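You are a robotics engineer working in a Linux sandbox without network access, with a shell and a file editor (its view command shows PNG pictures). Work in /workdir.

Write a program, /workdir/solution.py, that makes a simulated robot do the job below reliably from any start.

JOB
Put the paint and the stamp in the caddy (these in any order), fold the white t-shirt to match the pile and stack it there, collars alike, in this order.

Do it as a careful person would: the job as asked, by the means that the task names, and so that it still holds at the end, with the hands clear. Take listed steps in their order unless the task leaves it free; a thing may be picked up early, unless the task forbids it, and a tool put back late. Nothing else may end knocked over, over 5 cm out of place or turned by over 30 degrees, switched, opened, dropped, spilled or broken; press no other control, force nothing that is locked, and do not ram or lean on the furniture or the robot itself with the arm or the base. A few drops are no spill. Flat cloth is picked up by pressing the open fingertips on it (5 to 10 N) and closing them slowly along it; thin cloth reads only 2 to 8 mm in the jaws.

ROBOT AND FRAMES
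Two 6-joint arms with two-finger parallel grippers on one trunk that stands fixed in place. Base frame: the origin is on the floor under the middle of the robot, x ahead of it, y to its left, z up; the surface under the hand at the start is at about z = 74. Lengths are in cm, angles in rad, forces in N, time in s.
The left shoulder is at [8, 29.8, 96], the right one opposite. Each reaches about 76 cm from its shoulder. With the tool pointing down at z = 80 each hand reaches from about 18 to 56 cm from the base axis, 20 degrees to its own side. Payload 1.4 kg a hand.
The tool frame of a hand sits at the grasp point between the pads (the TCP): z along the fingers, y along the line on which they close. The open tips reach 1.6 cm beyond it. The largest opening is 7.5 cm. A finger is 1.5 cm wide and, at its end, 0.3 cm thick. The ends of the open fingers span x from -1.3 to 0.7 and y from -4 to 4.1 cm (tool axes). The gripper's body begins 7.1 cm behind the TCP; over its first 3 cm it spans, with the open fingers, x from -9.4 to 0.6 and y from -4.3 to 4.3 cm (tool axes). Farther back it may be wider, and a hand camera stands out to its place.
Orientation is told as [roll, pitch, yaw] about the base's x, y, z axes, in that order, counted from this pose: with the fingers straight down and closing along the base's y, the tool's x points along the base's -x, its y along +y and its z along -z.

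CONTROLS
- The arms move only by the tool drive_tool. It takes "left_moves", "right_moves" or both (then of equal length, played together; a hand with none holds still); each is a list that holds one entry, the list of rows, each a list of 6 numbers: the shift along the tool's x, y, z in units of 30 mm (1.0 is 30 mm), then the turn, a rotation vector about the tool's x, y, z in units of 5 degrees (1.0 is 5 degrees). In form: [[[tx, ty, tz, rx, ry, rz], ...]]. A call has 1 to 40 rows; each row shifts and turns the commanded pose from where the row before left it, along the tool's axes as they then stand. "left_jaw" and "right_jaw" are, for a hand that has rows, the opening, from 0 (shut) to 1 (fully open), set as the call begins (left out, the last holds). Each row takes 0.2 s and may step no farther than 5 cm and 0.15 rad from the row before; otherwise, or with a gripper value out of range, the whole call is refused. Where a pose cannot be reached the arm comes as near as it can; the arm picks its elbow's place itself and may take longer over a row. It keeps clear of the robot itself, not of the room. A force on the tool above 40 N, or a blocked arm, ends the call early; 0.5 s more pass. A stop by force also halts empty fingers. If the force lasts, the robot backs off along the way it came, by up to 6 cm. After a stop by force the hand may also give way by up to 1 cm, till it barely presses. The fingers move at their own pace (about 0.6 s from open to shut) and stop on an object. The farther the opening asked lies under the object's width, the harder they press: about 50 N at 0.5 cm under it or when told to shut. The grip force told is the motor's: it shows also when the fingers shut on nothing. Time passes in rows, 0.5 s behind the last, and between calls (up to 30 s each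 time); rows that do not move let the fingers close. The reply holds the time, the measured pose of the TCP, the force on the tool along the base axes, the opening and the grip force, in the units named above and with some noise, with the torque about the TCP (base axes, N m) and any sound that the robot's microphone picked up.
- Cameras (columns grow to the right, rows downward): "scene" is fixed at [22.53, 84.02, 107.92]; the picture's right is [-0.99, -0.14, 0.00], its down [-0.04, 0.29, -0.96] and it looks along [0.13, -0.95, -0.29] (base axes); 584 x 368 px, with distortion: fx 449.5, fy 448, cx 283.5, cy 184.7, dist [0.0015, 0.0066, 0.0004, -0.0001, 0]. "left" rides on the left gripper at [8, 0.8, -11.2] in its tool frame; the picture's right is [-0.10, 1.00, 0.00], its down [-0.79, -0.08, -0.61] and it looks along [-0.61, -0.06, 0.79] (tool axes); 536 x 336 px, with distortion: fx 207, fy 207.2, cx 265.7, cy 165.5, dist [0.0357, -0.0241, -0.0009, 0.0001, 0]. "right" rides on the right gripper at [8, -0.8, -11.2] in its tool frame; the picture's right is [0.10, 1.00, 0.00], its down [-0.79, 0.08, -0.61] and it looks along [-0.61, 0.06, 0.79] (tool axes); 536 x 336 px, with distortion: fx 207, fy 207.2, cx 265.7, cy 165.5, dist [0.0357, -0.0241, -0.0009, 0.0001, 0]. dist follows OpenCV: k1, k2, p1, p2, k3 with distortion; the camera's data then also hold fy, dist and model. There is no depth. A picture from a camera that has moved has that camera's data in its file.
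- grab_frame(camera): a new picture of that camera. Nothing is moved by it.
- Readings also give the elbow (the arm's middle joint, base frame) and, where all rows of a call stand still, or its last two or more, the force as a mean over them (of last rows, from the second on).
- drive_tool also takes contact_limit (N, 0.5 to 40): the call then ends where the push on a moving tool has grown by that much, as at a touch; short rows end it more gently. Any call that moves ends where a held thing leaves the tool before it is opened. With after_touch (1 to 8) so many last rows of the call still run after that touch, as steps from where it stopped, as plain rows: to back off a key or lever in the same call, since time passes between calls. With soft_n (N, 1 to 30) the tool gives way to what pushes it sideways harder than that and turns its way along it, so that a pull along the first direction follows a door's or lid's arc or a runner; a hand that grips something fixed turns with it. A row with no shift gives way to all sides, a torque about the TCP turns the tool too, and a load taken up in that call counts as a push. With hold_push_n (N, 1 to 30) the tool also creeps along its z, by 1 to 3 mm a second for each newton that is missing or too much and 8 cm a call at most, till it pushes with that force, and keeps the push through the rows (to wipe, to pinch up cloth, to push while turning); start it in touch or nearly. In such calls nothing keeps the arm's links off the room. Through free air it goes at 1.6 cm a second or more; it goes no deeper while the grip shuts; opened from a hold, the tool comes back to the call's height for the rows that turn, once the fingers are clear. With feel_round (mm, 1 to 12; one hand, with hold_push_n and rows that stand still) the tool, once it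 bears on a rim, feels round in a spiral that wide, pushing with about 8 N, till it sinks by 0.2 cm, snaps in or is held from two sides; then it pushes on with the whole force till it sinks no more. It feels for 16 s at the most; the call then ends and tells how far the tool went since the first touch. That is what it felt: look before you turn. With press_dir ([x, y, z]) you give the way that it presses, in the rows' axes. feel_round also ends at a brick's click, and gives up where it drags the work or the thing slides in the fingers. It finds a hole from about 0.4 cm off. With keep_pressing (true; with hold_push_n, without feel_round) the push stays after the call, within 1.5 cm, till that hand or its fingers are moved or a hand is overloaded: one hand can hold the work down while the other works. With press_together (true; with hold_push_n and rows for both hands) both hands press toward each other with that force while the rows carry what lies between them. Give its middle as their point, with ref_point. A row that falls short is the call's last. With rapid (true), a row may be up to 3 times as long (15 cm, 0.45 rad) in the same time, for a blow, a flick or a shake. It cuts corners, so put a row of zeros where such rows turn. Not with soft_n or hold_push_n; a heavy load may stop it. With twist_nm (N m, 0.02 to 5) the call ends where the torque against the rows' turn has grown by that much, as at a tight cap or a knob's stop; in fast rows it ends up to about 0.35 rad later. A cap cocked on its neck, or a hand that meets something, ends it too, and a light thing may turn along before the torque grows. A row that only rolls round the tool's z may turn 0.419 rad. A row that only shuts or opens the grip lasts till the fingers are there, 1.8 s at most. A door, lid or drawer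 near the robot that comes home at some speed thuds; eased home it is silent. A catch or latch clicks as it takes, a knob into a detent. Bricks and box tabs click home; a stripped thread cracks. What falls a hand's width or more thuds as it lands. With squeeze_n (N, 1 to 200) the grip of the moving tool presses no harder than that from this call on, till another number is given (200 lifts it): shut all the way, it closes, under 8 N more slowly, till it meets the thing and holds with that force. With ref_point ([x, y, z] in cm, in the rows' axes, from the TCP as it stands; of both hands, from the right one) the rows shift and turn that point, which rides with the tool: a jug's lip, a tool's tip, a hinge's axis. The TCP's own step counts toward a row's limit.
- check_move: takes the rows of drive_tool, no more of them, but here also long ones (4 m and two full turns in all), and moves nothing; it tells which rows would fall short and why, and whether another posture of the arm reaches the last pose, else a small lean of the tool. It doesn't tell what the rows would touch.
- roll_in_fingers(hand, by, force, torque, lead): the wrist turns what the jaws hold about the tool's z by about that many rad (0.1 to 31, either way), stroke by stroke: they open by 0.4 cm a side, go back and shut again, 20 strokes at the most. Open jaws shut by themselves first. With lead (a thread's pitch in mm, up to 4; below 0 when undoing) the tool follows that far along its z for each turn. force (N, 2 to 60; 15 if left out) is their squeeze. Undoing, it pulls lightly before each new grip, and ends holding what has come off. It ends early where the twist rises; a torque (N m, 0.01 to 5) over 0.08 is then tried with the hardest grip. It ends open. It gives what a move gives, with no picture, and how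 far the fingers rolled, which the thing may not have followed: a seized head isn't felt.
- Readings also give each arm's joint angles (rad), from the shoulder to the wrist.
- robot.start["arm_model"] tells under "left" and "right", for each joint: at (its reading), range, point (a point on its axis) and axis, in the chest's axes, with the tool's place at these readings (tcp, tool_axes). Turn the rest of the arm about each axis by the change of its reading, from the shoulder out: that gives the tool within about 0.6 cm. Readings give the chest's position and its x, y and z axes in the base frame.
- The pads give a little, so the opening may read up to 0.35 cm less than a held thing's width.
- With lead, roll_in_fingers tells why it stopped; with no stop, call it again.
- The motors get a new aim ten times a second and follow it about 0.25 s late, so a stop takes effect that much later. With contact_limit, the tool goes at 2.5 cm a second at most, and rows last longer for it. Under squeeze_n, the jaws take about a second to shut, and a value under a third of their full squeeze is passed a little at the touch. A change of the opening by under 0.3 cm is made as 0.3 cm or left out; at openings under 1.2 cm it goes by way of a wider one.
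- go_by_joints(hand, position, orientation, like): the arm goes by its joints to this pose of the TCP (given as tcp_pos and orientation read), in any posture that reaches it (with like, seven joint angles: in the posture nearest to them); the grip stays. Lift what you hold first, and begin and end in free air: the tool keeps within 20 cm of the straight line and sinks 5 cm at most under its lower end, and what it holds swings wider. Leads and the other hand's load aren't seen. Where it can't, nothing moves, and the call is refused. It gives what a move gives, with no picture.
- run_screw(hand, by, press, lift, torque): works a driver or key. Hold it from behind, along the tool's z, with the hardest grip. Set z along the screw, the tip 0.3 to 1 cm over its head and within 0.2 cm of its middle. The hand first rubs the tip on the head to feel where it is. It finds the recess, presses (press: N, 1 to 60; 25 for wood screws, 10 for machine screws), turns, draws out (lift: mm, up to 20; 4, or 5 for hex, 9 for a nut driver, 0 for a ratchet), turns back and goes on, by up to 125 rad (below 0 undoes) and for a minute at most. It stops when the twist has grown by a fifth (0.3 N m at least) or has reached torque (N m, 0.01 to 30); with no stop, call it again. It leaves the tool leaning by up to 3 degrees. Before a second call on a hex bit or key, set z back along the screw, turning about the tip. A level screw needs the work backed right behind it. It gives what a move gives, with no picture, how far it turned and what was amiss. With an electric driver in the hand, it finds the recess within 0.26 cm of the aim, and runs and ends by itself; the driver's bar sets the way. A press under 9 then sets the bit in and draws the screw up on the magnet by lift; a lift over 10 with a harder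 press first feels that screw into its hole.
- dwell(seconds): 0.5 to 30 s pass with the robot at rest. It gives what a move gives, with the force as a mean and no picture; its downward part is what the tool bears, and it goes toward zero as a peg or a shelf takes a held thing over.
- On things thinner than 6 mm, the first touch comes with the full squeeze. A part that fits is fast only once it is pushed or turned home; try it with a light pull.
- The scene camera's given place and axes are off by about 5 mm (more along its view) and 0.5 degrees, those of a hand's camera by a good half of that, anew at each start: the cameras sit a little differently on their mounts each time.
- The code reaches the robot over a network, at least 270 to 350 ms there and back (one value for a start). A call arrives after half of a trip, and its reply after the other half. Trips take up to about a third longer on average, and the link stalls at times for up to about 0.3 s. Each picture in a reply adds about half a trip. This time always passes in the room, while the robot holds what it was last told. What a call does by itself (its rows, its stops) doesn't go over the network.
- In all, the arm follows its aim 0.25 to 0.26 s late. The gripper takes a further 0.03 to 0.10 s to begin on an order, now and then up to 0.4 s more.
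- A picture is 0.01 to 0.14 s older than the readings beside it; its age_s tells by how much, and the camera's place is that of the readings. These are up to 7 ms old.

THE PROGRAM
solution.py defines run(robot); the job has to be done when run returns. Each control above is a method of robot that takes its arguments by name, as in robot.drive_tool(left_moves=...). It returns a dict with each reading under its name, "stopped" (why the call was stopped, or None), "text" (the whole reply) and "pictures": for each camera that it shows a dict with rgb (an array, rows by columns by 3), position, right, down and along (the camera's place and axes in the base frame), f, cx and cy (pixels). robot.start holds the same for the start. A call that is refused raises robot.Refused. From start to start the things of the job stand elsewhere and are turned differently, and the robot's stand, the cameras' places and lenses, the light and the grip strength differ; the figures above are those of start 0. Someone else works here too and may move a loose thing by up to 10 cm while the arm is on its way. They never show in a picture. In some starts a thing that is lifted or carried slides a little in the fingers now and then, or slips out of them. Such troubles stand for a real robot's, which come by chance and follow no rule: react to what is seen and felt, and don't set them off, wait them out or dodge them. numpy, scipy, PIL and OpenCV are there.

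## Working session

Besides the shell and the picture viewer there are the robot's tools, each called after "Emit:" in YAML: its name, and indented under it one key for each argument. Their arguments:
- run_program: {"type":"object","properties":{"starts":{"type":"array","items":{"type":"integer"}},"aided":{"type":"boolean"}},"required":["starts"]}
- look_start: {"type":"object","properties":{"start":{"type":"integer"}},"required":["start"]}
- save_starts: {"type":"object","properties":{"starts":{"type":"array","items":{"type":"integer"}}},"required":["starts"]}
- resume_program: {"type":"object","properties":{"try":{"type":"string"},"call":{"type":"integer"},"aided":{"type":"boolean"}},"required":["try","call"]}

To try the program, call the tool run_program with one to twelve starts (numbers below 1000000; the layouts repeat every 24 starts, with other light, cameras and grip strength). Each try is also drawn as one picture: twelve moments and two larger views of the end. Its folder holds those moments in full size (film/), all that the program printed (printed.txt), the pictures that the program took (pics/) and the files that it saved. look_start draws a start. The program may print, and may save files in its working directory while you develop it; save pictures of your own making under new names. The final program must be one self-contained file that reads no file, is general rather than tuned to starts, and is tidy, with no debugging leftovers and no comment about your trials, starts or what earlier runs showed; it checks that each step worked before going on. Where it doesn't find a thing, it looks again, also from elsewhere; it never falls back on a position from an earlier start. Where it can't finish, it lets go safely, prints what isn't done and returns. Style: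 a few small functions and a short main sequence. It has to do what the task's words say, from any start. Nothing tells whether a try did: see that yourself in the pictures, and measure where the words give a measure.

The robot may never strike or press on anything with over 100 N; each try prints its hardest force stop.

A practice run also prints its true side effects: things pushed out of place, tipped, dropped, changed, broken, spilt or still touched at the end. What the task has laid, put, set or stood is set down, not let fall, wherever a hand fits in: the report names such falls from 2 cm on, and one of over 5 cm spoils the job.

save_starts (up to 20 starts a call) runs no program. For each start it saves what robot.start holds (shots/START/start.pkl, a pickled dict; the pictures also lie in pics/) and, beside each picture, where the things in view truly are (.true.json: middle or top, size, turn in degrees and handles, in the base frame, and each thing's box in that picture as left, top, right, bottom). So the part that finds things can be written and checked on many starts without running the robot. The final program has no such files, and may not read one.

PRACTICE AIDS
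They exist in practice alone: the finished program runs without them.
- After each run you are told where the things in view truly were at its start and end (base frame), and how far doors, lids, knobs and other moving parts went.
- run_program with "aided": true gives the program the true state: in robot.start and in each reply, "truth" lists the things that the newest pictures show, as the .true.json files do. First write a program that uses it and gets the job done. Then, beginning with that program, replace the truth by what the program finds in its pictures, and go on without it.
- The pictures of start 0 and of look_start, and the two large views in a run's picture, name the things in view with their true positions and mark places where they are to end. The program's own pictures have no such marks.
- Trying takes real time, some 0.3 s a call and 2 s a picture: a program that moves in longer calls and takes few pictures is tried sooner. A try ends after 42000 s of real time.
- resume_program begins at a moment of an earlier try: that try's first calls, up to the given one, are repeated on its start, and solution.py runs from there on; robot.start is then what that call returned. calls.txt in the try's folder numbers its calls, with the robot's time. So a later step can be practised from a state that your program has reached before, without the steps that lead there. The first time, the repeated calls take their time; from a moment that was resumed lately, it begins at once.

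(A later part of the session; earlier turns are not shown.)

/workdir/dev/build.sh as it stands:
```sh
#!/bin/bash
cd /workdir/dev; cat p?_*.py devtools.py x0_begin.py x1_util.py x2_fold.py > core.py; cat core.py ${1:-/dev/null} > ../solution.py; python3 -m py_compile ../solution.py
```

```bash
cd /workdir/dev; cat pb_fold.py pc_main.py
```

```text
# ---------------------------------------------------------------- opening the shirt out

def put_down(rig):
    """Lay down what cloth the hands hold, let go and take them away."""
    carrying = [h for h in HANDS if holding(rig, h) and tips(rig, h)[2] > 8][:1]
    for hand in sorted(HANDS, key=carrying.count):
        if hand in carrying:
            site = trail_site(rig, hand)
            rig.shirt = site(15, 0)
            with suppress(Missed):
                sweep(rig, {hand: [(*site(4, 0), 48), (*site(26, 0), 3)]})
        let_go(rig, [hand])
        rig.travel({hand: parked(hand)})


def take_corner(rig, sight, attempt):
    """Pinch a corner of the shirt that sticks out and is easy to reach; return the hand that has it."""
    corners = [sight.corner(way(attempt + k * 2 * np.pi / 5)) for k in range(5)]
    plans = [(*plan_corners(rig, [corner]), sight.sharpness(corner[0])) for corner in corners]
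    spots = sorted(plans, key=lambda plan: 5 * min(plan[1], 0.08) + plan[2])[-1 - attempt % 2][0]
    pinch(rig, spots)
    return next(iter(spots))


def take_tail(rig, hand):
    """Lift the shirt by one hand and draw it out; the other hand pinches what hung lowest.  Returns how far apart they hold it."""
    site, picker, views = trail_site(rig, hand), other(hand), []
    rig.shirt = near = site(8, 0)
    rig.travel({picker: parked(picker)}, jaws={picker: 7.5})
    sweep(rig, {hand: [(*(tips(rig, hand)[:2] + site.origin) / 2, 45), (*site.origin, 57)]}, {hand: azimuth(hand, site.origin)}, hold=2)
    sweep(rig, {hand: [(*near, 50), (*site(TRAIL, 0), 57 - TRAIL)]})
    for _ in range(3):
        poses = [pose for twist in (0, 0.6, -0.6, 1.2, -1.2) if (pose := vantage(rig, picker, near, twist=twist))]
        if not poses:
            raise Missed("the shirt's tail is out of sight")
        rig.travel({picker: max(poses, key=lambda pose: min(6, apart({picker: pose, hand: rig.pose(hand)})))})
        views.append(rig.look(picker))
        tail, before = Sight(rig, views, near).corner(-site.ahead), near
        near = tail[0]
        if np.linalg.norm(near - before) < 7:
            break
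    length = np.linalg.norm(near - tips(rig, hand)[:2]) + tips(rig, hand)[2]
    log('LENGTH', length) #DEV
    pinch(rig, plan_corners(rig, [tail], [picker])[0])
    return length


def spread(rig, drape, sides):
    """Hang the shirt between the hands, widen them till it is taut, and lay it out."""
    space = Space(rig)
    (site, _), side = min(((drape.site(space, side), side) for side in sides), key=lambda option: option[0][1])
    log('spread', site.origin, round(site.angle, 2), side, _) #DEV
    rig.shirt = site(-drape.length / 2, 0)
    yaws = {h: easier_yaw(h, xy, xy, heading(unit(xy - site.origin) + site.ahead), 0)[0] for h, xy in site.ends(0, 20 * side).items()}
    for width in np.arange(np.clip(span(rig), min(drape.width - 6, 30), drape.width - 2), 58, 3.5):
        lay(rig, site, side * width / 2, drape.path[:1], yaws, within=9)
        log('gap', width, span(rig)) #DEV
        if width - span(rig) > 2.6:
            break
    lay(rig, site, side * (span(rig) + 0.5) / 2, drape.path[1:], yaws)
    let_go(rig, HANDS)


def lay_by_diagonal(rig, sight, attempt):
    """From any heap to a shirt that lies folded once: what hangs lowest, twice over, are a sleeve and the far hem corner."""
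    hand = take_corner(rig, sight, attempt)
    for enough in (47, 45.5, 45.5, 0):
        if take_tail(rig, hand) > enough:
            break
        let_go(rig, [hand])
        hand = other(hand)
    spread(rig, BY_DIAGONAL, (1, -1))


def lay_by_corners(rig, spots, outward, drape, flip):
    """Take two corners that lie outward from the shirt and lay it out again, with the same face up or the other."""
    facing = np.sign(perp(outward) @ (spots["left"][0] - spots["right"][0]))
    pinch(rig, spots)
    spread(rig, drape, [-facing if flip else facing])


def open_out(rig):
    """Handle the shirt till it lies open with its face up; return its sight and its frame."""
    in_a_row = 0
    for attempt in range(8):
        sight = find_shirt(rig)
        body, face_up = open_body(sight), sight.emblem() is not None
        corners, outward = hem_corners(sight, body) if body else triangle_corners(sight)
        spots, room = plan_corners(rig, corners) if corners else (None, -1)
        log('LIE', attempt, 'area', sight.area, 'face', face_up, 'body', bool(body), 'corners', bool(corners), round(room, 2)); draw(rig, sight, f'o{rig.robot.n}', corners or ()) #DEV
        if body and face_up and Space(rig).either_way(body(CREASE, 14), body(CREASE, -14), body.angle + np.pi / 2) > -3:
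            return sight, body
        in_a_row = in_a_row + 1 if room > -0.02 and in_a_row < (5 if body else 2) else 0
        try:
            if in_a_row:
                lay_by_corners(rig, spots, outward, BY_HEM if body else BY_SLEEVES, body and not face_up)
            else:
                lay_by_diagonal(rig, sight, attempt)
        except Missed as trouble: #DEV
            log('MISSED', trouble); put_down(rig) #DEV
        except Missed:
            put_down(rig)
    raise Failed("the shirt could not be opened out")


# ---------------------------------------------------------------- folding and stacking

def lift_line(rig, places, pull, path):
    """Raise the pinched line, pulled a little taut, along a path of (shift, height); return half its length."""
    middle = (places["left"] + places["right"]) / 2
    sweep(rig, {h: [(*(xy + pull * unit(xy - middle) + shift), height) for shift, height in path] for h, xy in places.items()},
          lean=0.1, pressing=True)
    return np.linalg.norm(places["left"] - middle) + pull


def fold_in_half(rig, sight, body):
    """Pinch a ridge across the open shirt and lay it down with the chest on top; return the plan for the rest."""
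    across, space = Site(body(CREASE, 0), body.angle + np.pi / 2), Space(rig)
    low, high = sight.extent(across, 1.5)
    ends = {facing: dict(zip(HANDS, [across(high - 1.3, 0), across(low + 1.3, 0)][::facing])) for facing in (1, -1)}
    side = -max(ends, key=lambda facing: space.both(ends[facing], 0, across.angle))
    plan = plan_stacking(rig, side)
    log('PLAN side', side, 'held', plan.side, 'collar', plan.collar, 'pile', plan.pile.xy, 'crease', plan.crease.origin, plan.crease.angle, plan.dev) #DEV
    pinch(rig, plan_line(rig, ends[-side], plan.crease.ends(0, 14 * side), across.angle)[0], 3.6)
    half = side * lift_line(rig, ends[-side], 0.6, [(0, 13), (0, 25)])
    rig.shirt = plan.crease(-11, 0)
    lay(rig, plan.crease, half, BY_MIDDLE.path[:1], lean=0.1, hold=3)
    lay(rig, plan.crease, half, BY_MIDDLE.path[1:], lean=0.1, step=2.5)
    let_go(rig, HANDS, 2.4)
    return plan


def fold_line(rig, plan):
    """Look at the halved shirt; return the places at which the hands take it for the last fold."""
    sight, site, asides = see_shirt(rig, rig.shirt, 1.0), plan.crease, np.arange(-11, 12, 2.0)
    for _ in range(2):
        slope, offset = np.polyfit(asides, [sight.extent(site, b)[1] for b in asides], 1)
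        site = Site(site(offset, 0), site.angle - np.arctan(slope))
        edges = sight.extent(Site(site.origin, site.angle + np.pi / 2), 2)
        site = Site(site(0, np.mean(edges)), site.angle)
    depths, emblem, aside = [-sight.extent(site, b)[0] for b in (-7, 0, 7)], sight.emblem(), -FOLD_LINE * plan.side
    log('HALVED', site.origin, site.angle, 'depths', np.array(depths), 'edges', np.array(edges), 'print', emblem is not None and site.local(emblem), 'area', sight.area); draw(rig, sight, f'h{rig.robot.n}') #DEV
    if emblem is None or min(depths) < 19.5 or max(depths) > 24 or abs(np.ptp(edges) - 32) > 3.5:
        raise Missed("the halves don't lie on each other")
    # The print tells where the collar half ends; the hem half is shorter by as much as that is longer.
    shorter = 20.6 - abs(site.local(emblem)[0] + 7.5)
    if shorter < 18.4:
        raise Missed("the halves differ in length")
    ends = [site(0.4 - shorter, aside), site(sight.extent(site, aside)[1] - 1.0, aside)]
    return dict(zip(HANDS, ends[::plan.collar]))


def fold_onto_pile(rig, plan, places):
    """Lift the halved shirt along a line beside its middle, and lay it on the pile so that both sides go under."""
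    rim, line = plan.rim(rig.things[PILE].site), Site(np.zeros(2), bearing_of(places))
    outward = line.ahead * np.sign(plan.half)
    spots, room = plan_line(rig, places, rim.ends(0, plan.half), line.angle)
    log('fold pinch', room) #DEV
    pinch(rig, spots, 4.6)
    half = np.sign(plan.half) * lift_line(rig, places, 0.3, [(-6 * outward, 16), (0, 31), (0, 37)])
    path, rig.shirt = np.array(ZIGZAG) + [0, PILE.height], rig.things[PILE].xy
    lay(rig, rim, half, path[:1], lean=0.1, hold=5)
    film(rig) #DEV
    lay(rig, rim, half, path[1:2], lean=0.1, step=3)
    with rig.ignoring("pile"):
        lay(rig, rim, half, path[2:], lean=0.1, step=2.5)
    let_go(rig, HANDS, 2.6)


def lies_neatly(rig):
    """Whether the shirt covers the pile evenly, in its size and with its print showing in the middle."""
    pile = rig.things[PILE].site
    sight = see_shirt(rig, pile.origin, PILE.height + 2)
    if sight.area < 250 or sight.emblem() is None:
        log('PACKET no print', sight.area); draw(rig, sight, f'k{rig.robot.n}') #DEV
        return False
    edges = np.array([np.median([sight.extent(pile, b) for b in range(-6, 7, 2)], 0), np.median(sight.sides(pile, range(-8, 7, 2)), 0)])
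    local, emblem, size = pile.local(sight.cells), pile.local(sight.emblem()), np.array([[22.5], [18.6]])
    beyond = np.abs(np.percentile(local, (0.2, 99.8), axis=0).T - edges)
    log('PACKET', edges.ravel(), 'size', np.diff(edges).ravel(), 'out', beyond.ravel(), 'print', emblem, 'area', sight.area, 'fill', sight.area / np.diff(edges).prod(), 'pile', pile.origin, pile.angle); draw(rig, sight, f'k{rig.robot.n}'); film(rig) #DEV
    return (np.abs(np.diff(edges) - size).max() < 2.5 and np.abs(np.abs(edges) - size / 2).max() < 2.4 and beyond.max() < 1.6
            and abs(emblem[1] - edges[1].mean()) < 2.3 and emblem[0] < edges[0].mean())


def clear_pile(rig, home):
    """Take the shirt off the pile if it lies there, and draw the pile out of the way again."""
    sight = find_shirt(rig)
    if any(ground(rig, xy) for xy in sight.cells[::50]):
        with suppress(Missed):
            hand = take_corner(rig, sight, 0)
            sweep(rig, {hand: [(*tips(rig, hand)[:2], 45)]})
        put_down(rig)
    see_again(rig, rig.things[PILE])
    drag_pile(rig, home)


def fold_and_stack(rig, home):
    """Fold the shirt onto the pile, which is drawn within the reach of both hands for it."""
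    del rig.obstacles["shirt"]
    for tries_left in (1, 0):
        try:
            plan = fold_in_half(rig, *open_out(rig))
            places = fold_line(rig, plan)
            drag_pile(rig, plan.pile)
            fold_onto_pile(rig, plan, places)
            if lies_neatly(rig):
                return
        except Missed as trouble: #DEV
            log('MISSED', trouble); put_down(rig) #DEV
        except Missed:
            put_down(rig)
        if tries_left and not rig.things[PILE].near(home, 3.0, np.pi):
            clear_pile(rig, home)
    raise Failed("the shirt is not folded neatly on the pile")


# ---------------------------------------------------------------- the job

def make_room(rig):
    slide_caddy(rig, parking(rig))


def return_pile(rig, home):
    if not rig.things[PILE].near(home, 3.0, 0.25):
        (push_home if ground(rig, rig.shirt) else drag_pile)(rig, home)


def return_caddy(rig, home):
    see_caddy(rig, rig.things[CADDY])
    slide_caddy(rig, home)
    stow(rig)


def done(rig, step, *arguments):
    """Take a step; if it can't be done, say so and let go safely."""
    try:
        step(rig, *arguments)
        return True
    except (Failed, Missed, rig.robot.Refused) as trouble:
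        print(f"Not done ({step.__name__}): {trouble}")
        put_down(rig)
        return False


def run(robot):
    robot = Spy(robot) #DEV
    rig = Rig(robot)
    robot.rig = rig #DEV
    if done(rig, take_stock) and done(rig, stow):
        pile, caddy = rig.things[PILE], rig.things[CADDY]
        rig.homes = pile, caddy; save('stowed', (rig, [], None)) #DEV
        done(rig, make_room)
        done(rig, fold_and_stack, pile)
        done(rig, return_pile, pile)
        done(rig, return_caddy, caddy)
    else:
        print("Not done: the shirt is not folded")
    rig.travel({h: parked(h) for h in HANDS}, jaws={h: 7.5 for h in HANDS})
```

```bash
cd /workdir/dev; cat devtools.py x0_begin.py x1_util.py x2_fold.py e_full.py dry2.py t19.py t20.py sl.py mo.py; ls /workdir/runs | tail -30
```

```text
# ---- development only
import time as _time, pickle as _pickle, builtins as _b, os as _os
np.set_printoptions(precision=2, suppress=True, linewidth=200)
def log(*a):
    with open('log.txt','a') as f: _b.print(*a,file=f)
class Spy:
    def __init__(s,robot):
        s._r=robot; s.start=robot.start; s.Refused=robot.Refused; s.n=0; s.t0=_time.time(); s.truth=robot.start.get('truth'); s.rig=None; s.tag=''; s.piles=[]; s.last=None
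    def __getattr__(s,name):
        def f(**kw):
            r=getattr(s._r,name)(**kw); s.n+=1
            if r.get('truth'):
                s.truth=r['truth']; s.piles=[t for t in s.truth if 'yellow' in t['name'] and t['centre'][2]>76] or s.piles; s.last=next((t for t in s.truth if t['name'].startswith('white')),s.last)
            if 'left_tcp_pos' in r:
                hs=[h for h in HANDS if h+'_moves' in kw] or HANDS
                extra=[l[:170] for l in r['text'].split('\n') if not l.startswith(('left_','right_','t:','chest','left joints','right joints'))]
                def P(h):
                    R=Rotation.from_euler('xyz',r[h+'_orientation']).as_matrix()@DOWN
                    return corrected(h,(np.array(r[h+'_tcp_pos']),R),s.rig.error[h])[0] if s.rig else 0
                import inspect
                who='/'.join(fr.function for fr in inspect.stack(0)[1:7][::-1] if fr.function not in('drive','run','<module>','f','_run_code','_run_module_as_main'))
                log(f"#{s.n} t={r['t']} w={_time.time()-s.t0:.0f} {who[-40:]}",*[f"| {h[0]} {P(h)} F{r[h+'_force']} o{r[h+'_opening']} g{r[h+'_gripper_force']}" for h in hs],*extra)
            return r
        return f
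    def shirt(s):
        return s.last
def _strip(o):
    import copy
    return o
def save(name,obj):
    class P(_pickle.Pickler):
        def persistent_id(s,o):
            return 'robot' if isinstance(o,Spy) else 'K'+next(k for k in('PAINT','STAMP','CADDY','PILE','STACK') if globals()[k] is o) if isinstance(o,Kind) else None
        def reducer_override(s,o):
            if type(o).__module__==Rig.__module__ and not isinstance(o,type) and hasattr(o,'__dict__') and type(o).__name__ in globals():
                d=dict(o.__dict__)
                if isinstance(o,View):
                    for k in('shade','rgb','clear','known_hues'): d.pop(k)
                if isinstance(o,Rig): d['now']={k:v for k,v in d['now'].items() if k!='pictures'}; d.pop('dev',None)
                if isinstance(o,Grid): d['shape']=d.pop('xy').shape[:2]
                if isinstance(o,Table): d['inside']=d['inside'].astype('f2')
                return (dict,(),None,None,iter(list(d.items())+[('__cls__',type(o).__name__)]))
            return NotImplemented
    try:
        with open(name+'.pkl','wb') as f: P(f).dump(obj)
    except Exception as e: log('SAVE FAILED',name,repr(e)[:200])
def load(path,robot=None):
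    class U(_pickle.Unpickler):
        def persistent_load(s,pid): return robot if pid=='robot' else globals()[pid[1:]]
    memo={}; views=[]
    def fix(o):
        if id(o) in memo: return memo[id(o)]
        if isinstance(o,dict) and '__cls__' in o:
            c=globals()[o['__cls__']]; n=c.__new__(c); memo[id(o)]=n
            n.__dict__.update({k:fix(v) for k,v in o.items() if k!='__cls__'})
            if c is View: views.append(n)
            if c is Grid and 'shape' in o: n.xy=n.low+n.cell*np.stack(np.meshgrid(*map(np.arange,n.shape),indexing='ij'),-1)
            if c is Table: n.inside=n.inside.astype(float)
            return n
        if isinstance(o,dict): return {k:fix(v) for k,v in o.items()}
        if isinstance(o,(list,tuple)): return type(o)(fix(v) for v in o)
        return o
    raw=U(open(path,'rb')).load(); out=fix(raw)
    for v in views:
        rgb=np.asarray(v.lens['rgb'],np.float32)+4; v.shade=np.log(rgb.mean(2)); v.rgb=cv2.GaussianBlur(rgb,(0,0),0.8); v.clear=v.unhidden(); v.known_hues=None
    return out
def show(hues,seen=None):
    """hue raster -> BGR picture with x up, y left"""
    r,b,l=np.moveaxis(hues,-1,0); c=np.stack([b+0.1,0*r,r+0.36],-1); c=np.exp(c-c.max(-1,keepdims=True)+l[...,None]+5.2)
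    im=np.clip(c*1.15,0,255).astype('u1')
    if seen is not None: im[seen<=0]=0
    return np.ascontiguousarray(im[::-1,::-1])
def topx(grid,xy):
    i,j=(np.asarray(xy)[:2]-grid.low)/grid.cell; H,W=grid.xy.shape[:2]
    return int(round(W-1-j)),int(round(H-1-i))
def gridlines(im,grid,step=10):
    hi=grid.xy[-1,-1]
    for x in np.arange(np.ceil(grid.low[0]/step)*step,hi[0],step):
        for y in np.arange(np.ceil(grid.low[1]/step)*step,hi[1],step):
            cv2.circle(im,topx(grid,(x,y)),1,(0,0,0),-1)
        cv2.putText(im,f'{x:.0f}',(0,topx(grid,(x,0))[1]+4),0,.35,(0,255,0))
    for y in np.arange(np.ceil(grid.low[1]/step)*step,hi[1],step): cv2.putText(im,f'{y:.0f}',(topx(grid,(0,y))[0]-8,im.shape[0]-3),0,.35,(0,255,0))
    return im
def snap(rig,cam,name):
    cv2.imwrite(name+'.png',rig.robot.grab_frame(camera=cam)['pictures'][cam]['rgb'][:,:,::-1])

_look=Rig.look
def _look2(rig,hand):
    v=_look(rig,hand); _os.makedirs('v',exist_ok=True); save(f'v/{rig.robot.n:03d}',v); return v
Rig.look=_look2

def variant(): return int(_os.getcwd().split('start')[-1])//24

def draw(rig,sh,name,spots=()):
    g=sh.grid; im=gridlines(show(sh.hues,sh.seen),g); t=rig.robot.shirt()
    if t:
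        for k,p in enumerate(t['own_corners']+[t['neck']]): cv2.putText(im,'hHsSn'[k],np.array(topx(g,p))+[-3,3],0,.35,(255,0,0))
        log('TRUTH',name,t['own_corners'],t['neck'],t['lies_open'],t['top_z'],'area',sh.area,{k:v for k,v in t.items() if k not in('name','centre','corners','top_z','own_corners','lies_open','neck','box')})
    for xy,yaw in spots: cv2.line(im,topx(g,xy+1.75*perp(way(yaw))),topx(g,xy-1.75*perp(way(yaw))),(0,0,255),1)
    cv2.imwrite(name+'.png',im); save(name,(rig,sh.views,t)); return t
def named(t): return {k:np.array(p[:2]) for k,p in zip('hHsSn',t['own_corners']+[t['neck']])}
def resumed(robot,path):
    robot=Spy(robot); rig,views,t=load('/workdir/runs/'+path+'.pkl',robot); robot.rig=rig; robot.last=t
    rig.now=robot.start; rig.aim={h:rig.read(h) for h in HANDS}
    if not hasattr(rig,'mounts'): rig.mounts={'left':np.array([8,.8,-11.2]),'right':np.array([8,-.8,-11.2])}
    return rig,views,t
def queue():
    import json
    q=json.load(open('/workdir/dev/queue.json'))
    if 'dry' not in _os.getcwd(): json.dump(q[1:],open('/workdir/dev/queue.json','w'))
    log('PARAMS',q[0]); return q[0]
def film(rig):
    snap(rig,'scene',f's{rig.robot.n}'); t=rig.robot.shirt(); log('FILM',t and (t['own_corners'],t['neck'],t['top_z']))

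_run=run
def run(robot):
    try: _run(robot)
    except Exception as e:
        import traceback; log(traceback.format_exc()); print('CRASH',repr(e)[:100])
import sys,os,numpy as np,time
os.makedirs('/tmp/dry_start0',exist_ok=True); os.chdir('/tmp/dry_start0'); open('log.txt','w')
sys.path.insert(0,'/workdir'); import solution as S
from scipy.spatial.transform import Rotation
ld=lambda p:S.load('/workdir/runs/'+p+'.pkl')
rig,views,t=ld(sys.argv[1]); sc=S.load('/workdir/dev/scenes.pkl')[16][0]
class Fake:
    Refused=RuntimeError
    def __init__(s): s.start=dict(rig.now); s.now=dict(rig.now)
    def grab_frame(s,camera): return {'pictures':{camera:views[-1].lens}}
    def dwell(s,seconds): return s.now|{"text":""}
    def drive_tool(s,**k):
        n=dict(s.now); n['text']=''; n['stopped']=None
        for h in S.HANDS:
            if h+'_moves' in k:
                p=np.array(n[h+'_tcp_pos'],float); R=Rotation.from_euler('xyz',n[h+'_orientation']).as_matrix()@S.DOWN
                p,R=AIM.get(h,(p,R))
                for r in k[h+'_moves'][0]:
                    r=np.array(r); assert np.linalg.norm(r[:3])*3<=5 and np.linalg.norm(r[3:])*np.radians(5)<=.15,r
                    p=p+R@r[:3]*3; R=R@Rotation.from_rotvec(r[3:]*5,degrees=True).as_matrix()
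                    if S.joints(h,p,R)[1]<-0.01: n['text']='OUT OF RANGE'
                n[h+'_tcp_pos']=list(p); n[h+'_orientation']=list(Rotation.from_matrix(R@S.DOWN).as_euler('xyz'))
            if h+'_jaw' in k: n[h+'_opening']=max(0.3,7.5*k[h+'_jaw'])
        s.now=n; return n
AIM={}
rig.robot=S.Spy(Fake()); rig.robot.rig=rig; rig.things={}; rig.obstacles={}; rig.mounts={h:views[-1].mount[0] for h in S.HANDS}; rig.aim={h:rig.read(h) for h in S.HANDS}
for th in sc.things.values(): rig.note(th)
c=rig.things[S.CADDY]; st=rig.note(S.berth(c,S.Thing(S.STAMP,[0,0,0]),[])); rig.note(S.berth(c,S.Thing(S.PAINT,[0,0,0]),[st])); rig.obstacles['shirt']=np.array([[40,-10,5,5.]])
S.Rig.look=lambda s,h:views[-1]
sights=[]
for p in sys.argv[2:]+[sys.argv[1]]:
    r,v,t=ld(p); sights.append(S.Sight(r,v,t['centre']))
r,v,t=ld('026_start232/f16'); half=S.Sight(r,v,t['centre'],1.0)
def see(rig,near,height=0.5):
    s=half if height==1.0 else sights.pop(0); rig.shirt=s.middle; return s
S.see_shirt=see; S.find_shirt=lambda rig:see(rig,0)
def loc(rig,kind,near=None): return rig.note(S.Thing(kind,[*near,rig.things[kind].yaw]))
S.locate=loc; S.see_caddy=lambda rig,e:rig.note(e); S.see_again=lambda rig,e:rig.note(e); S.take_stock=S.stow=lambda rig:None
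S.Rig_=S.Rig; S.Rig=lambda robot:rig; S.Spy_=S.Spy
fl=S.fold_line
def fl2(rig,plan):
    keep=plan.crease; plan.crease=S.Site((34,-2.6),np.pi)
    try: fl(rig,plan)
    except S.Missed as e: S.log('missed',e)
    plan.crease=keep; return plan.line(keep)
S.fold_line=fl2; S.save=lambda *a:None
t0=time.time()
try: S.run(rig.robot._r)
finally: print(time.time()-t0)
from core import *
import sys,time
S=load('scenes.pkl'); tiles=[]
def pic(rig):
    g=rig.table.grid; im=np.where((rig.table.inside>0)[...,None],255,200).astype('u1').repeat(3,2)[::-1,::-1].copy()
    im=cv2.resize(im,None,fx=1.5,fy=1.5); px=lambda p:tuple(int(1.5*v) for v in topx(g,p))
    cv2.rectangle(im,px((16,43.5)),px((-15,-43.5)),(60,60,60),-1)
    def poly(pts,c,t=1): cv2.polylines(im,[cv2.convexHull(np.array([px(p) for p in pts]))],True,c,t)
    for k,c in((PILE,(0,180,200)),(CADDY,(160,130,0))): poly(rig.things[k].hull(),c,2)
    return im,px,poly
if __name__=='__main__':
  for n in map(int,sys.argv[1:]):
    rig,heap=S[n]; rig.obstacles.pop('caddy'); t0=time.time()
    for side in(1,-1):
        im,px,poly=pic(rig); sp=Space(rig)
        d,td=BY_DIAGONAL.site(sp,side); ld=sp.least; s,ts=BY_SLEEVES.site(sp,side); ls=sp.least
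        poly([s(*p) for p in BY_SLEEVES.outline],(180,180,180))
        plan=plan_stacking(rig,-side)
        poly(plan.pile.hull(),(0,180,200)); c=plan.crease; poly([c(*p) for p in BY_MIDDLE.outline],(0,0,0))
        for P in(plan.line(c),plan.rim(plan.pile.site).ends(0,plan.half),c.ends(0,-side*14)):
            for h,col in zip(HANDS,((255,0,0),(0,0,255))): cv2.circle(im,px(P[h]),3,col,-1)
        cv2.circle(im,px(plan.dev[-1]),3,(0,180,200),-1)
        ex=[]
        for a,z in ZIGZAG:
            P=plan.rim(plan.pile.site).ends(a,plan.half); L=plan.line(c); G=plan.rim(plan.pile.site).ends(0,plan.half); tr=bearing_of(G)-bearing_of(L)
            poses,room=choose(rig,{h:carrying_options(h,[*P[h],z+4.2],np.clip(wrap(easier_yaw(h,L[h],G[h],c.angle+np.pi/2,tr)[0]+tr-azimuth(h,P[h])),-1.8,1.8),0.1) for h in HANDS},2.0); ex.append((round(room,2),round(apart(poses,2.0),1)))
        print(f'{n} s{side}: diag {td:.1f} ({ld.min():.0f}@{ld.argmin()}) sleeves {ts:.1f} ({ls.min():.0f}@{ls.argmin()}) stack side {plan.side} collar {plan.collar} move {np.linalg.norm(plan.pile.xy-rig.things[PILE].xy):.0f}',np.round(plan.dev[:5],1),'all',np.round([p[0] for p in rig.dev],1),'pinch',round(plan_line(rig,L,G,c.angle+np.pi/2)[1],2),np.array(ex).T.tolist(),flush=True)
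        cv2.putText(im,f'{n} {side}',(5,20),0,.7,(0,0,255),2); cv2.imwrite(f'/tmp/pl_{n:02d}_{side}.png',im)
    print(time.time()-t0)
from core import *
import core,sys,time
from t19 import pic,S
core.log=lambda *a:L.append(a)
class R: truth=None
for n in map(int,sys.argv[1:]):
    L=[]; rig,heap=S[n]; t0=time.time(); caddy=rig.things[CADDY]; home=rig.things[PILE]; rig.robot=R
    st=rig.note(berth(caddy,Thing(STAMP,[0,0,0]),[])); pa=rig.note(berth(caddy,Thing(PAINT,[0,0,0]),[st]))
    rig.obstacles["shirt"]=np.array([(*xy,1.5,6) for xy in heap[::20]])
    im,px,poly=pic(rig); poly(heap[::20],(120,120,120))
    park=parking(rig); poly(park.hull(),(160,130,0)); msg=f'{n} park {park.xy}'
    if park is not caddy:
        hand,poses=plan_slide(rig,caddy,park,list(product((-1.5,0,1.5),(-4.15,4.15),(0,np.pi))),1.8,2.6,LOAD)
        with rig.ignoring('caddy'): msg+=f' {hand} start room {rig.room(hand,poses[0],2.6):.2f} tilt {np.arccos(-poses[0][1][2,2]):.1f} twist {twist_of(hand,poses[0]):.1f}'
        with rig.ignoring(*LOAD): msg+=f' way {min(rig.room(hand,p,2.6) for p in poses):.2f}'
        cv2.polylines(im,[np.array([px(p[0]) for p in poses])],False,(160,130,0))
    rig.note(park); [rig.obstacles.pop(k) for k in('stamp','paint','shirt')]
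    plan=plan_stacking(rig,1 if n%2 else -1); msg+=f' | {np.round(plan.dev[:4],1)}'
    c=plan.crease; poly([c(*p) for p in BY_MIDDLE.outline],(0,0,0))
    hand,poses=plan_slide(rig,home,plan.pile,[(0,0,k*np.pi/6) for k in range(12)],4.2,7.5,['pile'])
    with rig.ignoring('pile'): msg+=f' drag {hand} {min(rig.room(hand,p,7.5) for p in poses):.2f}'
    rig.note(plan.pile); true=[Thing(STACK,[*plan.pile.xy,plan.pile.yaw])]
    class Stop(Exception): pass
    P=[]
    def mv(goals,**k):
        (h,ps),=goals.items()
        if len(ps)==2 and k.get('step')==1.3:
            with rig.ignoring('pile'): P.append(round(min(rig.room(h,p,0) for p in ps),2))
            cv2.line(im,px(ps[0][0]),px(ps[1][0]),(0,0,255) if h=='right' else (255,0,0),2)
    rig.move=mv; rig.travel=rig.settle=lambda *a,**k:None
    def ss(rig,e): poly(e.hull(),(0,220,250)); true.append(e); return rig.note(e)
    core.see_stack=ss
    try: push_home(rig,home)
    except Failed: msg+=' FAILED'
    r=resting_place(home); print(msg,'pushes',[float(p) for p in P],'rest',r.xy-home.xy,round(r.yaw-home.yaw,1),'shelf',round(off_shelf(r.posts()[:,:2]).min()-2.1,1),'end',true[-1].xy-r.xy,round(time.time()-t0),flush=True)
    cv2.putText(im,f'{n}',(5,20),0,.7,(0,0,255),2); cv2.imwrite(f'/tmp/pl_{n:02d}.png',im)
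from core import *
import re,pickle
C=pickle.load(open('/workdir/dev/sights.pkl','rb'))
def sights(pat=''):
    for f in sorted(C,key=lambda f:(f.split('/')[3],int(re.findall(r'\d+',f.split('/')[-1])[0]))):
        if not re.search(pat,f): continue
        low,hues,seen,mask,t=C[f]
        s=Sight.__new__(Sight); s.grid=Grid(low,low+84,0.25); s.grid.xy=s.grid.xy[:mask.shape[0],:mask.shape[1]]; s.hues=hues.astype('f4'); s.mask=mask; s.seen=seen; s.cells=s.grid.xy[mask]; s.area=len(s.cells)/16
        if s.area<600: continue
        s.middle=s.cells.mean(0); yield f.split('/')[3][1:4]+f.split('start')[1][:-4],s,(named(t) if t else {})
def tile(name,s,N,corners=(),out=None,lab='',lines=()):
    g=s.grid; im=show(s.hues,s.seen)
    for k,p in N.items(): cv2.putText(im,k,np.array(topx(g,p))+[-3,3],0,.5,(255,0,0))
    for xy,yaw in corners or ():
        cv2.line(im,topx(g,xy+1.75*perp(way(yaw))),topx(g,xy-1.75*perp(way(yaw))),(0,0,255),3)
    if corners: m=(corners[0][0]+corners[1][0])/2; cv2.line(im,topx(g,m),topx(g,m+5*out),(0,160,0),2)
    for a,b in lines: cv2.line(im,topx(g,a),topx(g,b),(0,0,0),1)
    c=topx(g,s.middle); im=np.pad(im,((130,130),(130,130),(0,0)))[c[1]+10:c[1]+250,c[0]:c[0]+260].copy()
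    cv2.putText(im,name,(3,16),0,.6,(255,255,255),2); cv2.putText(im,lab,(3,234),0,.65,(0,255,255),2); return im
def montage(T,n,scale=.6):
    T=T+[0*T[0]]*(-len(T)%n)
    cv2.imwrite('/workdir/dev/v.png',cv2.resize(np.vstack([np.hstack(T[i:i+n]) for i in range(0,len(T),n)]),None,fx=scale,fy=scale,interpolation=cv2.INTER_AREA))
def which(N,xy): return ''.join(k for k,p in N.items() if np.linalg.norm(p-xy)<5.5) or '-'
import cv2,glob,sys,re,numpy as np
# mo.py cols scale glob... : pictures in call order, cropped round their middle
n=int(sys.argv[1]); s=float(sys.argv[2]); T=[]
for g in sys.argv[3:]:
    for f in sorted(glob.glob('/workdir/runs/'+g),key=lambda f:(f.split('/')[3],int(re.findall(r'\d+',f.split('/')[-1])[0]))):
        im=cv2.imread(f)
        if im.shape[0]==im.shape[1]: im=im[28:-28,28:-28].copy()
        cv2.putText(im,f.split('start')[1][:-4],(3,14),0,.5,(255,255,255),1); T.append(im)
T+=[0*T[0]]*(-len(T)%n)
cv2.imwrite('/workdir/dev/v.png',cv2.resize(np.vstack([np.hstack(T[i:i+n]) for i in range(0,len(T),n)]),None,fx=s,fy=s,interpolation=cv2.INTER_AREA))
031_start38
031_start39
031_start44
031_start46
032_start26
032_start27
032_start30
032_start32
032_start33
032_start34
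032_start35
032_start37
032_start38
032_start39
032_start44
032_start46
033_start39
034_start39
035_start48
035_start49
035_start51
035_start52
035_start53
035_start55
035_start56
035_start57
035_start58
035_start60
035_start61
035_start65
```

```bash
cd /workdir/dev; cat t32.py; cat t31.py; cat t28.py; ls -t | head -30; grep -h "LIE\|MISSED\|PLAN\|HALVED\|PACKET\|spread\|LENGTH" /workdir/runs/035_start{48,49,51,52}/log.txt | grep -v '^#' | cut -c1-220
```

```text
from sl import *
def body_frames(sight):
    hull, levels = sight.hull(), np.arange(7, 20, 2.0); out=[]
    for site in [Site((a + b) / 2, heading(perp(b - a))) for a, b in zip(hull, np.roll(hull, -1, 0)) if np.linalg.norm(b - a) > 16]:
        for _ in range(3):
            site = Site(site(np.median([sight.extent(site, b)[0] for b in range(-9, 10, 3)]), 0), site.angle)
            slope, offset = np.polyfit(levels, sight.sides(site, levels).mean(1), 1)
            site = Site(site(0, offset), site.angle + np.arctan(slope))
        widths, sleeves = np.diff(sight.sides(site, levels)), np.abs(sight.sides(site, range(22, 44))).max(0)
        hems, tops = np.transpose([sight.extent(site, b) for b in (-8, -4, 0, 4, 8)])
        out.append((np.abs(widths - 31).max(), sleeves.min(), np.ptp(hems), tops.min(), site))
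    return out
for name,s,N in sights():
    B=body_frames(s); b=min(B,key=lambda b:max(b[0]/2.8,b[2]/2.5,(30-b[3])/2)) if B else None
    ok=b and N and np.cos(heading(N['n']/2+N['s']/4+N['S']/4-(N['h']+N['H'])/2)-b[4].angle)>0.85 and np.linalg.norm(N['h']-N['H'])>22
    hull=s.hull(); a,c=max(zip(hull,np.roll(hull,-1,0)),key=lambda p:np.linalg.norm(p[1]-p[0])); base=Site((a+c)/2,heading(perp(c-a)))
    tops=[s.corner(unit(base.ahead+k*0.6*base.aside)) for k in(1,-1)]; ends=[s.corner(unit(k*base.aside+.25*base.ahead)) for k in(1,-1)]
    L=base.local(s.cells)
    print(f'{name:14s} A{s.area:5.0f}',b and np.round(b[:4],1),'HEM' if ok else '   ',f'| base {np.linalg.norm(c-a):.0f} {np.ptp(L[:,1]):.0f} h {L[:,0].max():.0f} tops {np.linalg.norm(tops[0][0]-tops[1][0]):.0f}',*[which(N,t[0]) for t in tops],'ends',*[which(N,t[0]) for t in ends])
from core import *
import glob,re,os,sys,pickle as _pickle
from multiprocessing import Pool
def one(f):
    try:
        rig,views,t=load(f); s=Sight(rig,views,rig.shirt)
        return f,(s.grid.low,s.hues.astype('f2'),s.seen>0,s.mask,t)
    except Exception as e: return f,None
fs=sorted(sum([glob.glob('/workdir/runs/'+g) for g in sys.argv[1:]],[]))
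C=_pickle.load(open('sights.pkl','rb')) if os.path.exists('sights.pkl') else {}
with Pool(2) as p: C.update({f:v for f,v in p.map(one,[f for f in fs if f not in C]) if v})
_pickle.dump(C,open('sights.pkl','wb')); print(len(C))
from t19 import *
T=[]
for n in range(24):
    if n not in S: T.append(0*T[0]); continue
    rig,heap=S[n]; im,px,poly=pic(rig); poly(heap[::20],(120,120,120)); p=rig.things[PILE]
    cv2.line(im,px(p.xy),px(p.site(12,0)),(0,0,255),2)
    for k,xy in rig.loose.items():
        cv2.circle(im,px(xy),4,(0,0,200) if k=="paint" else (60,120,180),-1)
    cv2.putText(im,f'{n}',(5,25),0,.9,(0,0,255),2); T.append(im[20:-25])
    print(n,p.xy,round(np.degrees(p.yaw)),rig.things[CADDY].xy,round(np.degrees(rig.things[CADDY].yaw)))
cv2.imwrite('v.png',cv2.resize(np.vstack([np.hstack(T[i:i+6]) for i in range(0,24,6)]),None,fx=.68,fy=.68,interpolation=cv2.INTER_AREA))
t32.py
sl.py
sights.pkl
t31.py
v.png
core.py
p5_things.py
p2_vision.py
p8_shirt.py
t30.py
t28.py
scenes.pkl
old
t29.py
dry2.py
pb_fold.py
p9_plan.py
t27.py
v1.png
queue.json
e20.py
pa_move.py
t26.py
v2.png
t25.py
t24.py
mo.py
t23.py
e_full.py
t22.py
LIE 0 area 328.1875 face False body False corners False -1
LENGTH 42.77585850252423
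LENGTH 44.00473877904496
LENGTH 45.99607679383139
spread [30.  8.] 3.14 -1 0.41953197914642193
LIE 1 area 1059.625 face False body True corners True 0.1
spread [24.  6.] 3.14 -1.0 1.7239839328345066
LIE 2 area 1190.4375 face True body True corners True 0.12
PLAN side -1 held -1 collar 1 pile [ 42. -12.] crease [36. 36.] 2.617993877991494 [np.float64(2.6100748782733283), np.float64(4.513583783551837), np.float64(2.9181700785925178), np.float64(-2.052407741812158), np.int64(1
HALVED [36.53 35.39] 2.534088493285897 depths [22.14 22.83 22.9 ] edges [-17.26  17.27] print False area 708.3125
MISSED the halves don't lie on each other
LIE 0 area 733.9375 face True body False corners False -1
LENGTH 48.78827892348844
spread [30.  8.] 3.14 -1 0.41953197914642193
LIE 1 area 983.9375 face False body False corners True 0.28
spread [66.  4.] 0.0 1.0 0.9171204531287779
LIE 2 area 1160.8125 face False body True corners True 0.24
spread [ 38. -14.] 4.54 1.0 4.51686879185135
LIE 3 area 1292.375 face True body True corners True 0.11
PLAN side -1 held -1 collar 1 pile [ 42. -12.] crease [36. 36.] 2.617993877991494 [np.float64(2.6100748782733283), np.float64(4.513583783551837), np.float64(2.9181700785925178), np.float64(-2.052407741812158), np.int64(1
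HALVED [35.43 38.69] 2.511058745862056 depths [22.23 22.68 22.64] edges [-17.84  17.41] print [-5.89  2.24] area 758.4375
PACKET [-12.48   8.61  -8.28   7.97] size [21.1  16.25] out [1.88 0.78 0.02 0.15] print [-4.56  0.63] area 284.75 fill 0.8305102811536687 pile [ 41.72 -13.04] 0.24319240978367412
LIE 0 area 339.5625 face False body False corners False -1
LENGTH 26.963155975323552
LENGTH 35.57750073310764
LENGTH 42.025296628415816
LENGTH 43.89185634911046
spread [32. -4.] 3.14 -1 0.614585053452572
LIE 1 area 1036.625 face True body False corners True 0.36
spread [36. -2.] 3.14 -1.0 1.250604566290342
LIE 2 area 1048.9375 face True body False corners True 0.5
spread [36. -2.] 3.14 -1.0 1.250604566290342
LIE 3 area 1056.25 face True body False corners True 0.52
LENGTH 48.720496489027674
spread [32. -4.] 3.14 -1 0.614585053452572
LIE 4 area 1024.9375 face True body False corners True 0.39
spread [36. -2.] 3.14 -1.0 1.250604566290342
LIE 5 area 1053.8125 face True body False corners True 0.16
spread [68.  0.] 0.0 1.0 1.5092063302861367
LIE 6 area 1086.875 face True body True corners True 0.28
PLAN side -1 held -1 collar 1 pile [ 44. -10.] crease [36. 36.] 2.617993877991494 [np.float64(5.461971774180562), np.float64(4.097722420250548), np.float64(4.2292857376815185), np.float64(-2.052407741812158), np.int64(14
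HALVED [37.48 35.41] 2.6516211428254772 depths [18.95 19.67 20.64] edges [-16.75  17.13] print [-7.21  1.08] area 700.375
MISSED the halves don't lie on each other
LIE 0 area 711.5 face True body False corners False -1
MISSED the right hand fell short
LIE 1 area 713.1875 face True body False corners False -1
LENGTH 50.61935882520991
spread [32. -4.] 3.14 -1 0.614585053452572
LIE 2 area 947.5625 face True body False corners True 0.16
spread [68.  0.] 0.0 1.0 1.5092063302861367
LIE 3 area 1091.1875 face True body True corners True 0.29
PLAN side -1 held -1 collar 1 pile [ 44. -10.] crease [36. 36.] 2.617993877991494 [np.float64(5.461971774180562), np.float64(4.097722420250548), np.float64(4.2292857376815185), np.float64(-2.052407741812158), np.int64(14
HALVED [37.61 35.68] 2.665505437587516 depths [19.61 19.58 19.88] edges [-16.21  17.  ] print False area 642.0
MISSED the halves don't lie on each other
LIE 0 area 329.875 face False body False corners False -1
LENGTH 28.922204094843487
LENGTH 29.004070004044486
MISSED a pinch is empty
LIE 1 area 479.375 face True body False corners False -1
LENGTH 31.730719668252203
LENGTH 46.79323870408316
spread [30.  0.] 3.14 -1 0.27091757537661143
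LIE 2 area 764.3125 face False body False corners True 0.25
spread [66.  0.] 0.0 1.0 0.8236600727267493
LIE 3 area 1290.75 face False body False corners True 0.12
spread [32.  0.] 3.14 -1.0 0.270392629608552
LIE 4 area 1116.875 face False body True corners True 0.12
spread [26.  0.] 3.14 -1.0 1.4776502967026075
LIE 5 area 1294.6875 face True body True corners True 0.11
PLAN side -1 held -1 collar 1 pile [ 44. -12.] crease [24. 20.] 3.141592653589793 [np.float64(3.354430290286359), np.float64(4.423561842019083), np.float64(3.613223430592039), np.float64(-0.03447427974775863), np.int64(1
HALVED [23.27 19.72] 3.1552532083476157 depths [23.09 23.49 23.15] edges [-17.    17.01] print [-5.94 -0.35] area 809.125
PACKET [-8.57 10.53 -9.2   9.73] size [19.09 18.93] out [0.39 0.31 0.04 0.1 ] print [-1.62 -0.94] area 344.0 fill 0.951815546039802 pile [ 43.4  -12.82] 0.36010533357726293
```

```bash
cd /workdir/dev; ./build.sh e_full.py; python3 t28.py 2>&1 | tail -30
```

```text
0 [ 44.64 -33.44] 23 [37.86 33.63] 360
1 [ 51.5  -59.14] 17 [46.12 12.64] 127
2 [ 48.33 -44.61] 34 [42.45 23.51] 180
3 [  5.19 -55.37] 294 [60.94 -6.85] 136
4 [ 52.84 -40.15] 394 [55.89 10.38] 53
5 [  6.61 -52.39] 318 [ 50.45 -20.54] 137
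6 [ 35.41 -51.92] 16 [30.87 17.02] 215
7 [ 19.15 -48.55] 300 [ 65.74 -27.8 ] 61
8 [ 44.72 -50.45] 346 [50.36 13.98] 104
9 [ 47.83 -48.61] 351 [53.83 13.  ] 244
10 [ 34.   -44.53] 11 [54.01 16.88] 304
11 [ 47.49 -47.9 ] 360 [37.88 18.49] 180
12 [ 37.94 -27.95] 339 [42.65 38.76] 179
13 [ 30.74 -56.11] 357 [47.22 16.65] 19
14 [ 39.5  -52.81] 375 [47.25 24.86] 190
15 [ 54.56 -49.2 ] 29 [48.5  21.15] 104
16 [ 42.83 -45.5 ] 13 [37.48 33.78] 361
17 [ 45.98 -43.29] 31 [23.4  14.81] 201
18 [ 46.6  -21.76] -14 [41.56 23.87] 275
19 [ 46.71 -20.82] 17 [43.46 32.59] 113
20 [ 28.33 -36.07] 367 [32.45 29.2 ] 350
21 [  9.66 -64.44] 325 [ 58.93 -25.86] 52
22 [ 15.54 -57.89] 324 [42.21 -7.1 ] 137
23 [ 44.44 -45.32] 357 [54.02 14.4 ] 242
```

View /workdir/dev/v.png

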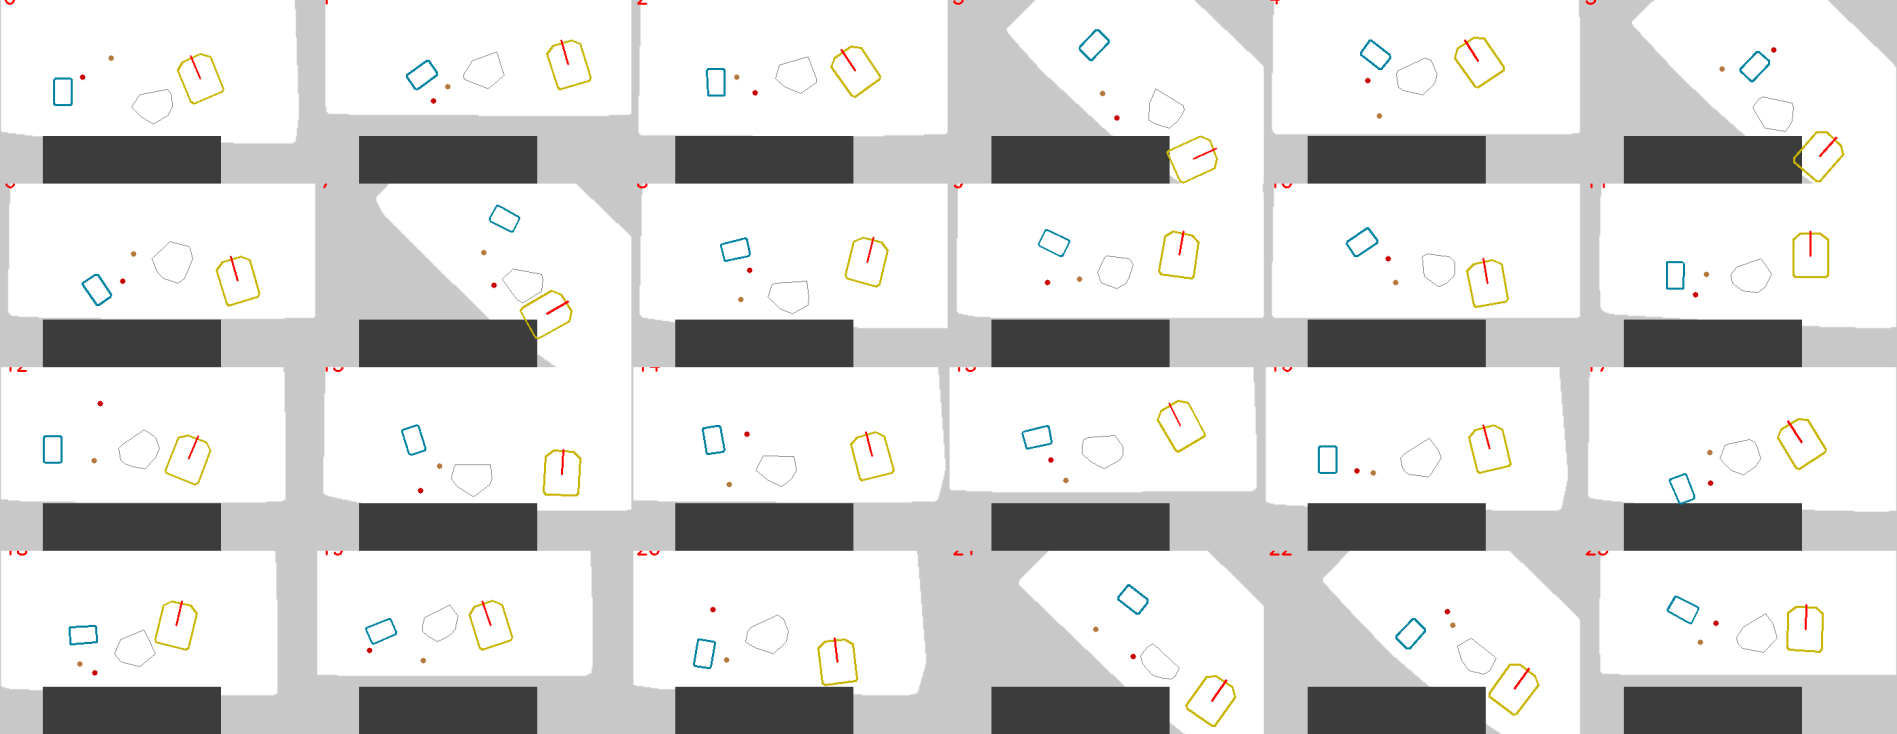

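```bash
cd /workdir/dev; python3 mo.py 10 0.68 '035_start48/o*.png' '035_start49/o*.png' '035_start51/o*.png' '035_start52/o*.png' '035_start53/o*.png' '035_start55/o*.png'; cp v.png v1.png;  python3 mo.py 10 0.68 '035_start56/o*.png' '035_start57/o*.png' '035_start58/o*.png' '035_start60/o*.png' '035_start61/o*.png' '035_start65/o*.png'; cp v.png v2.png
```

```text
(no output)
```

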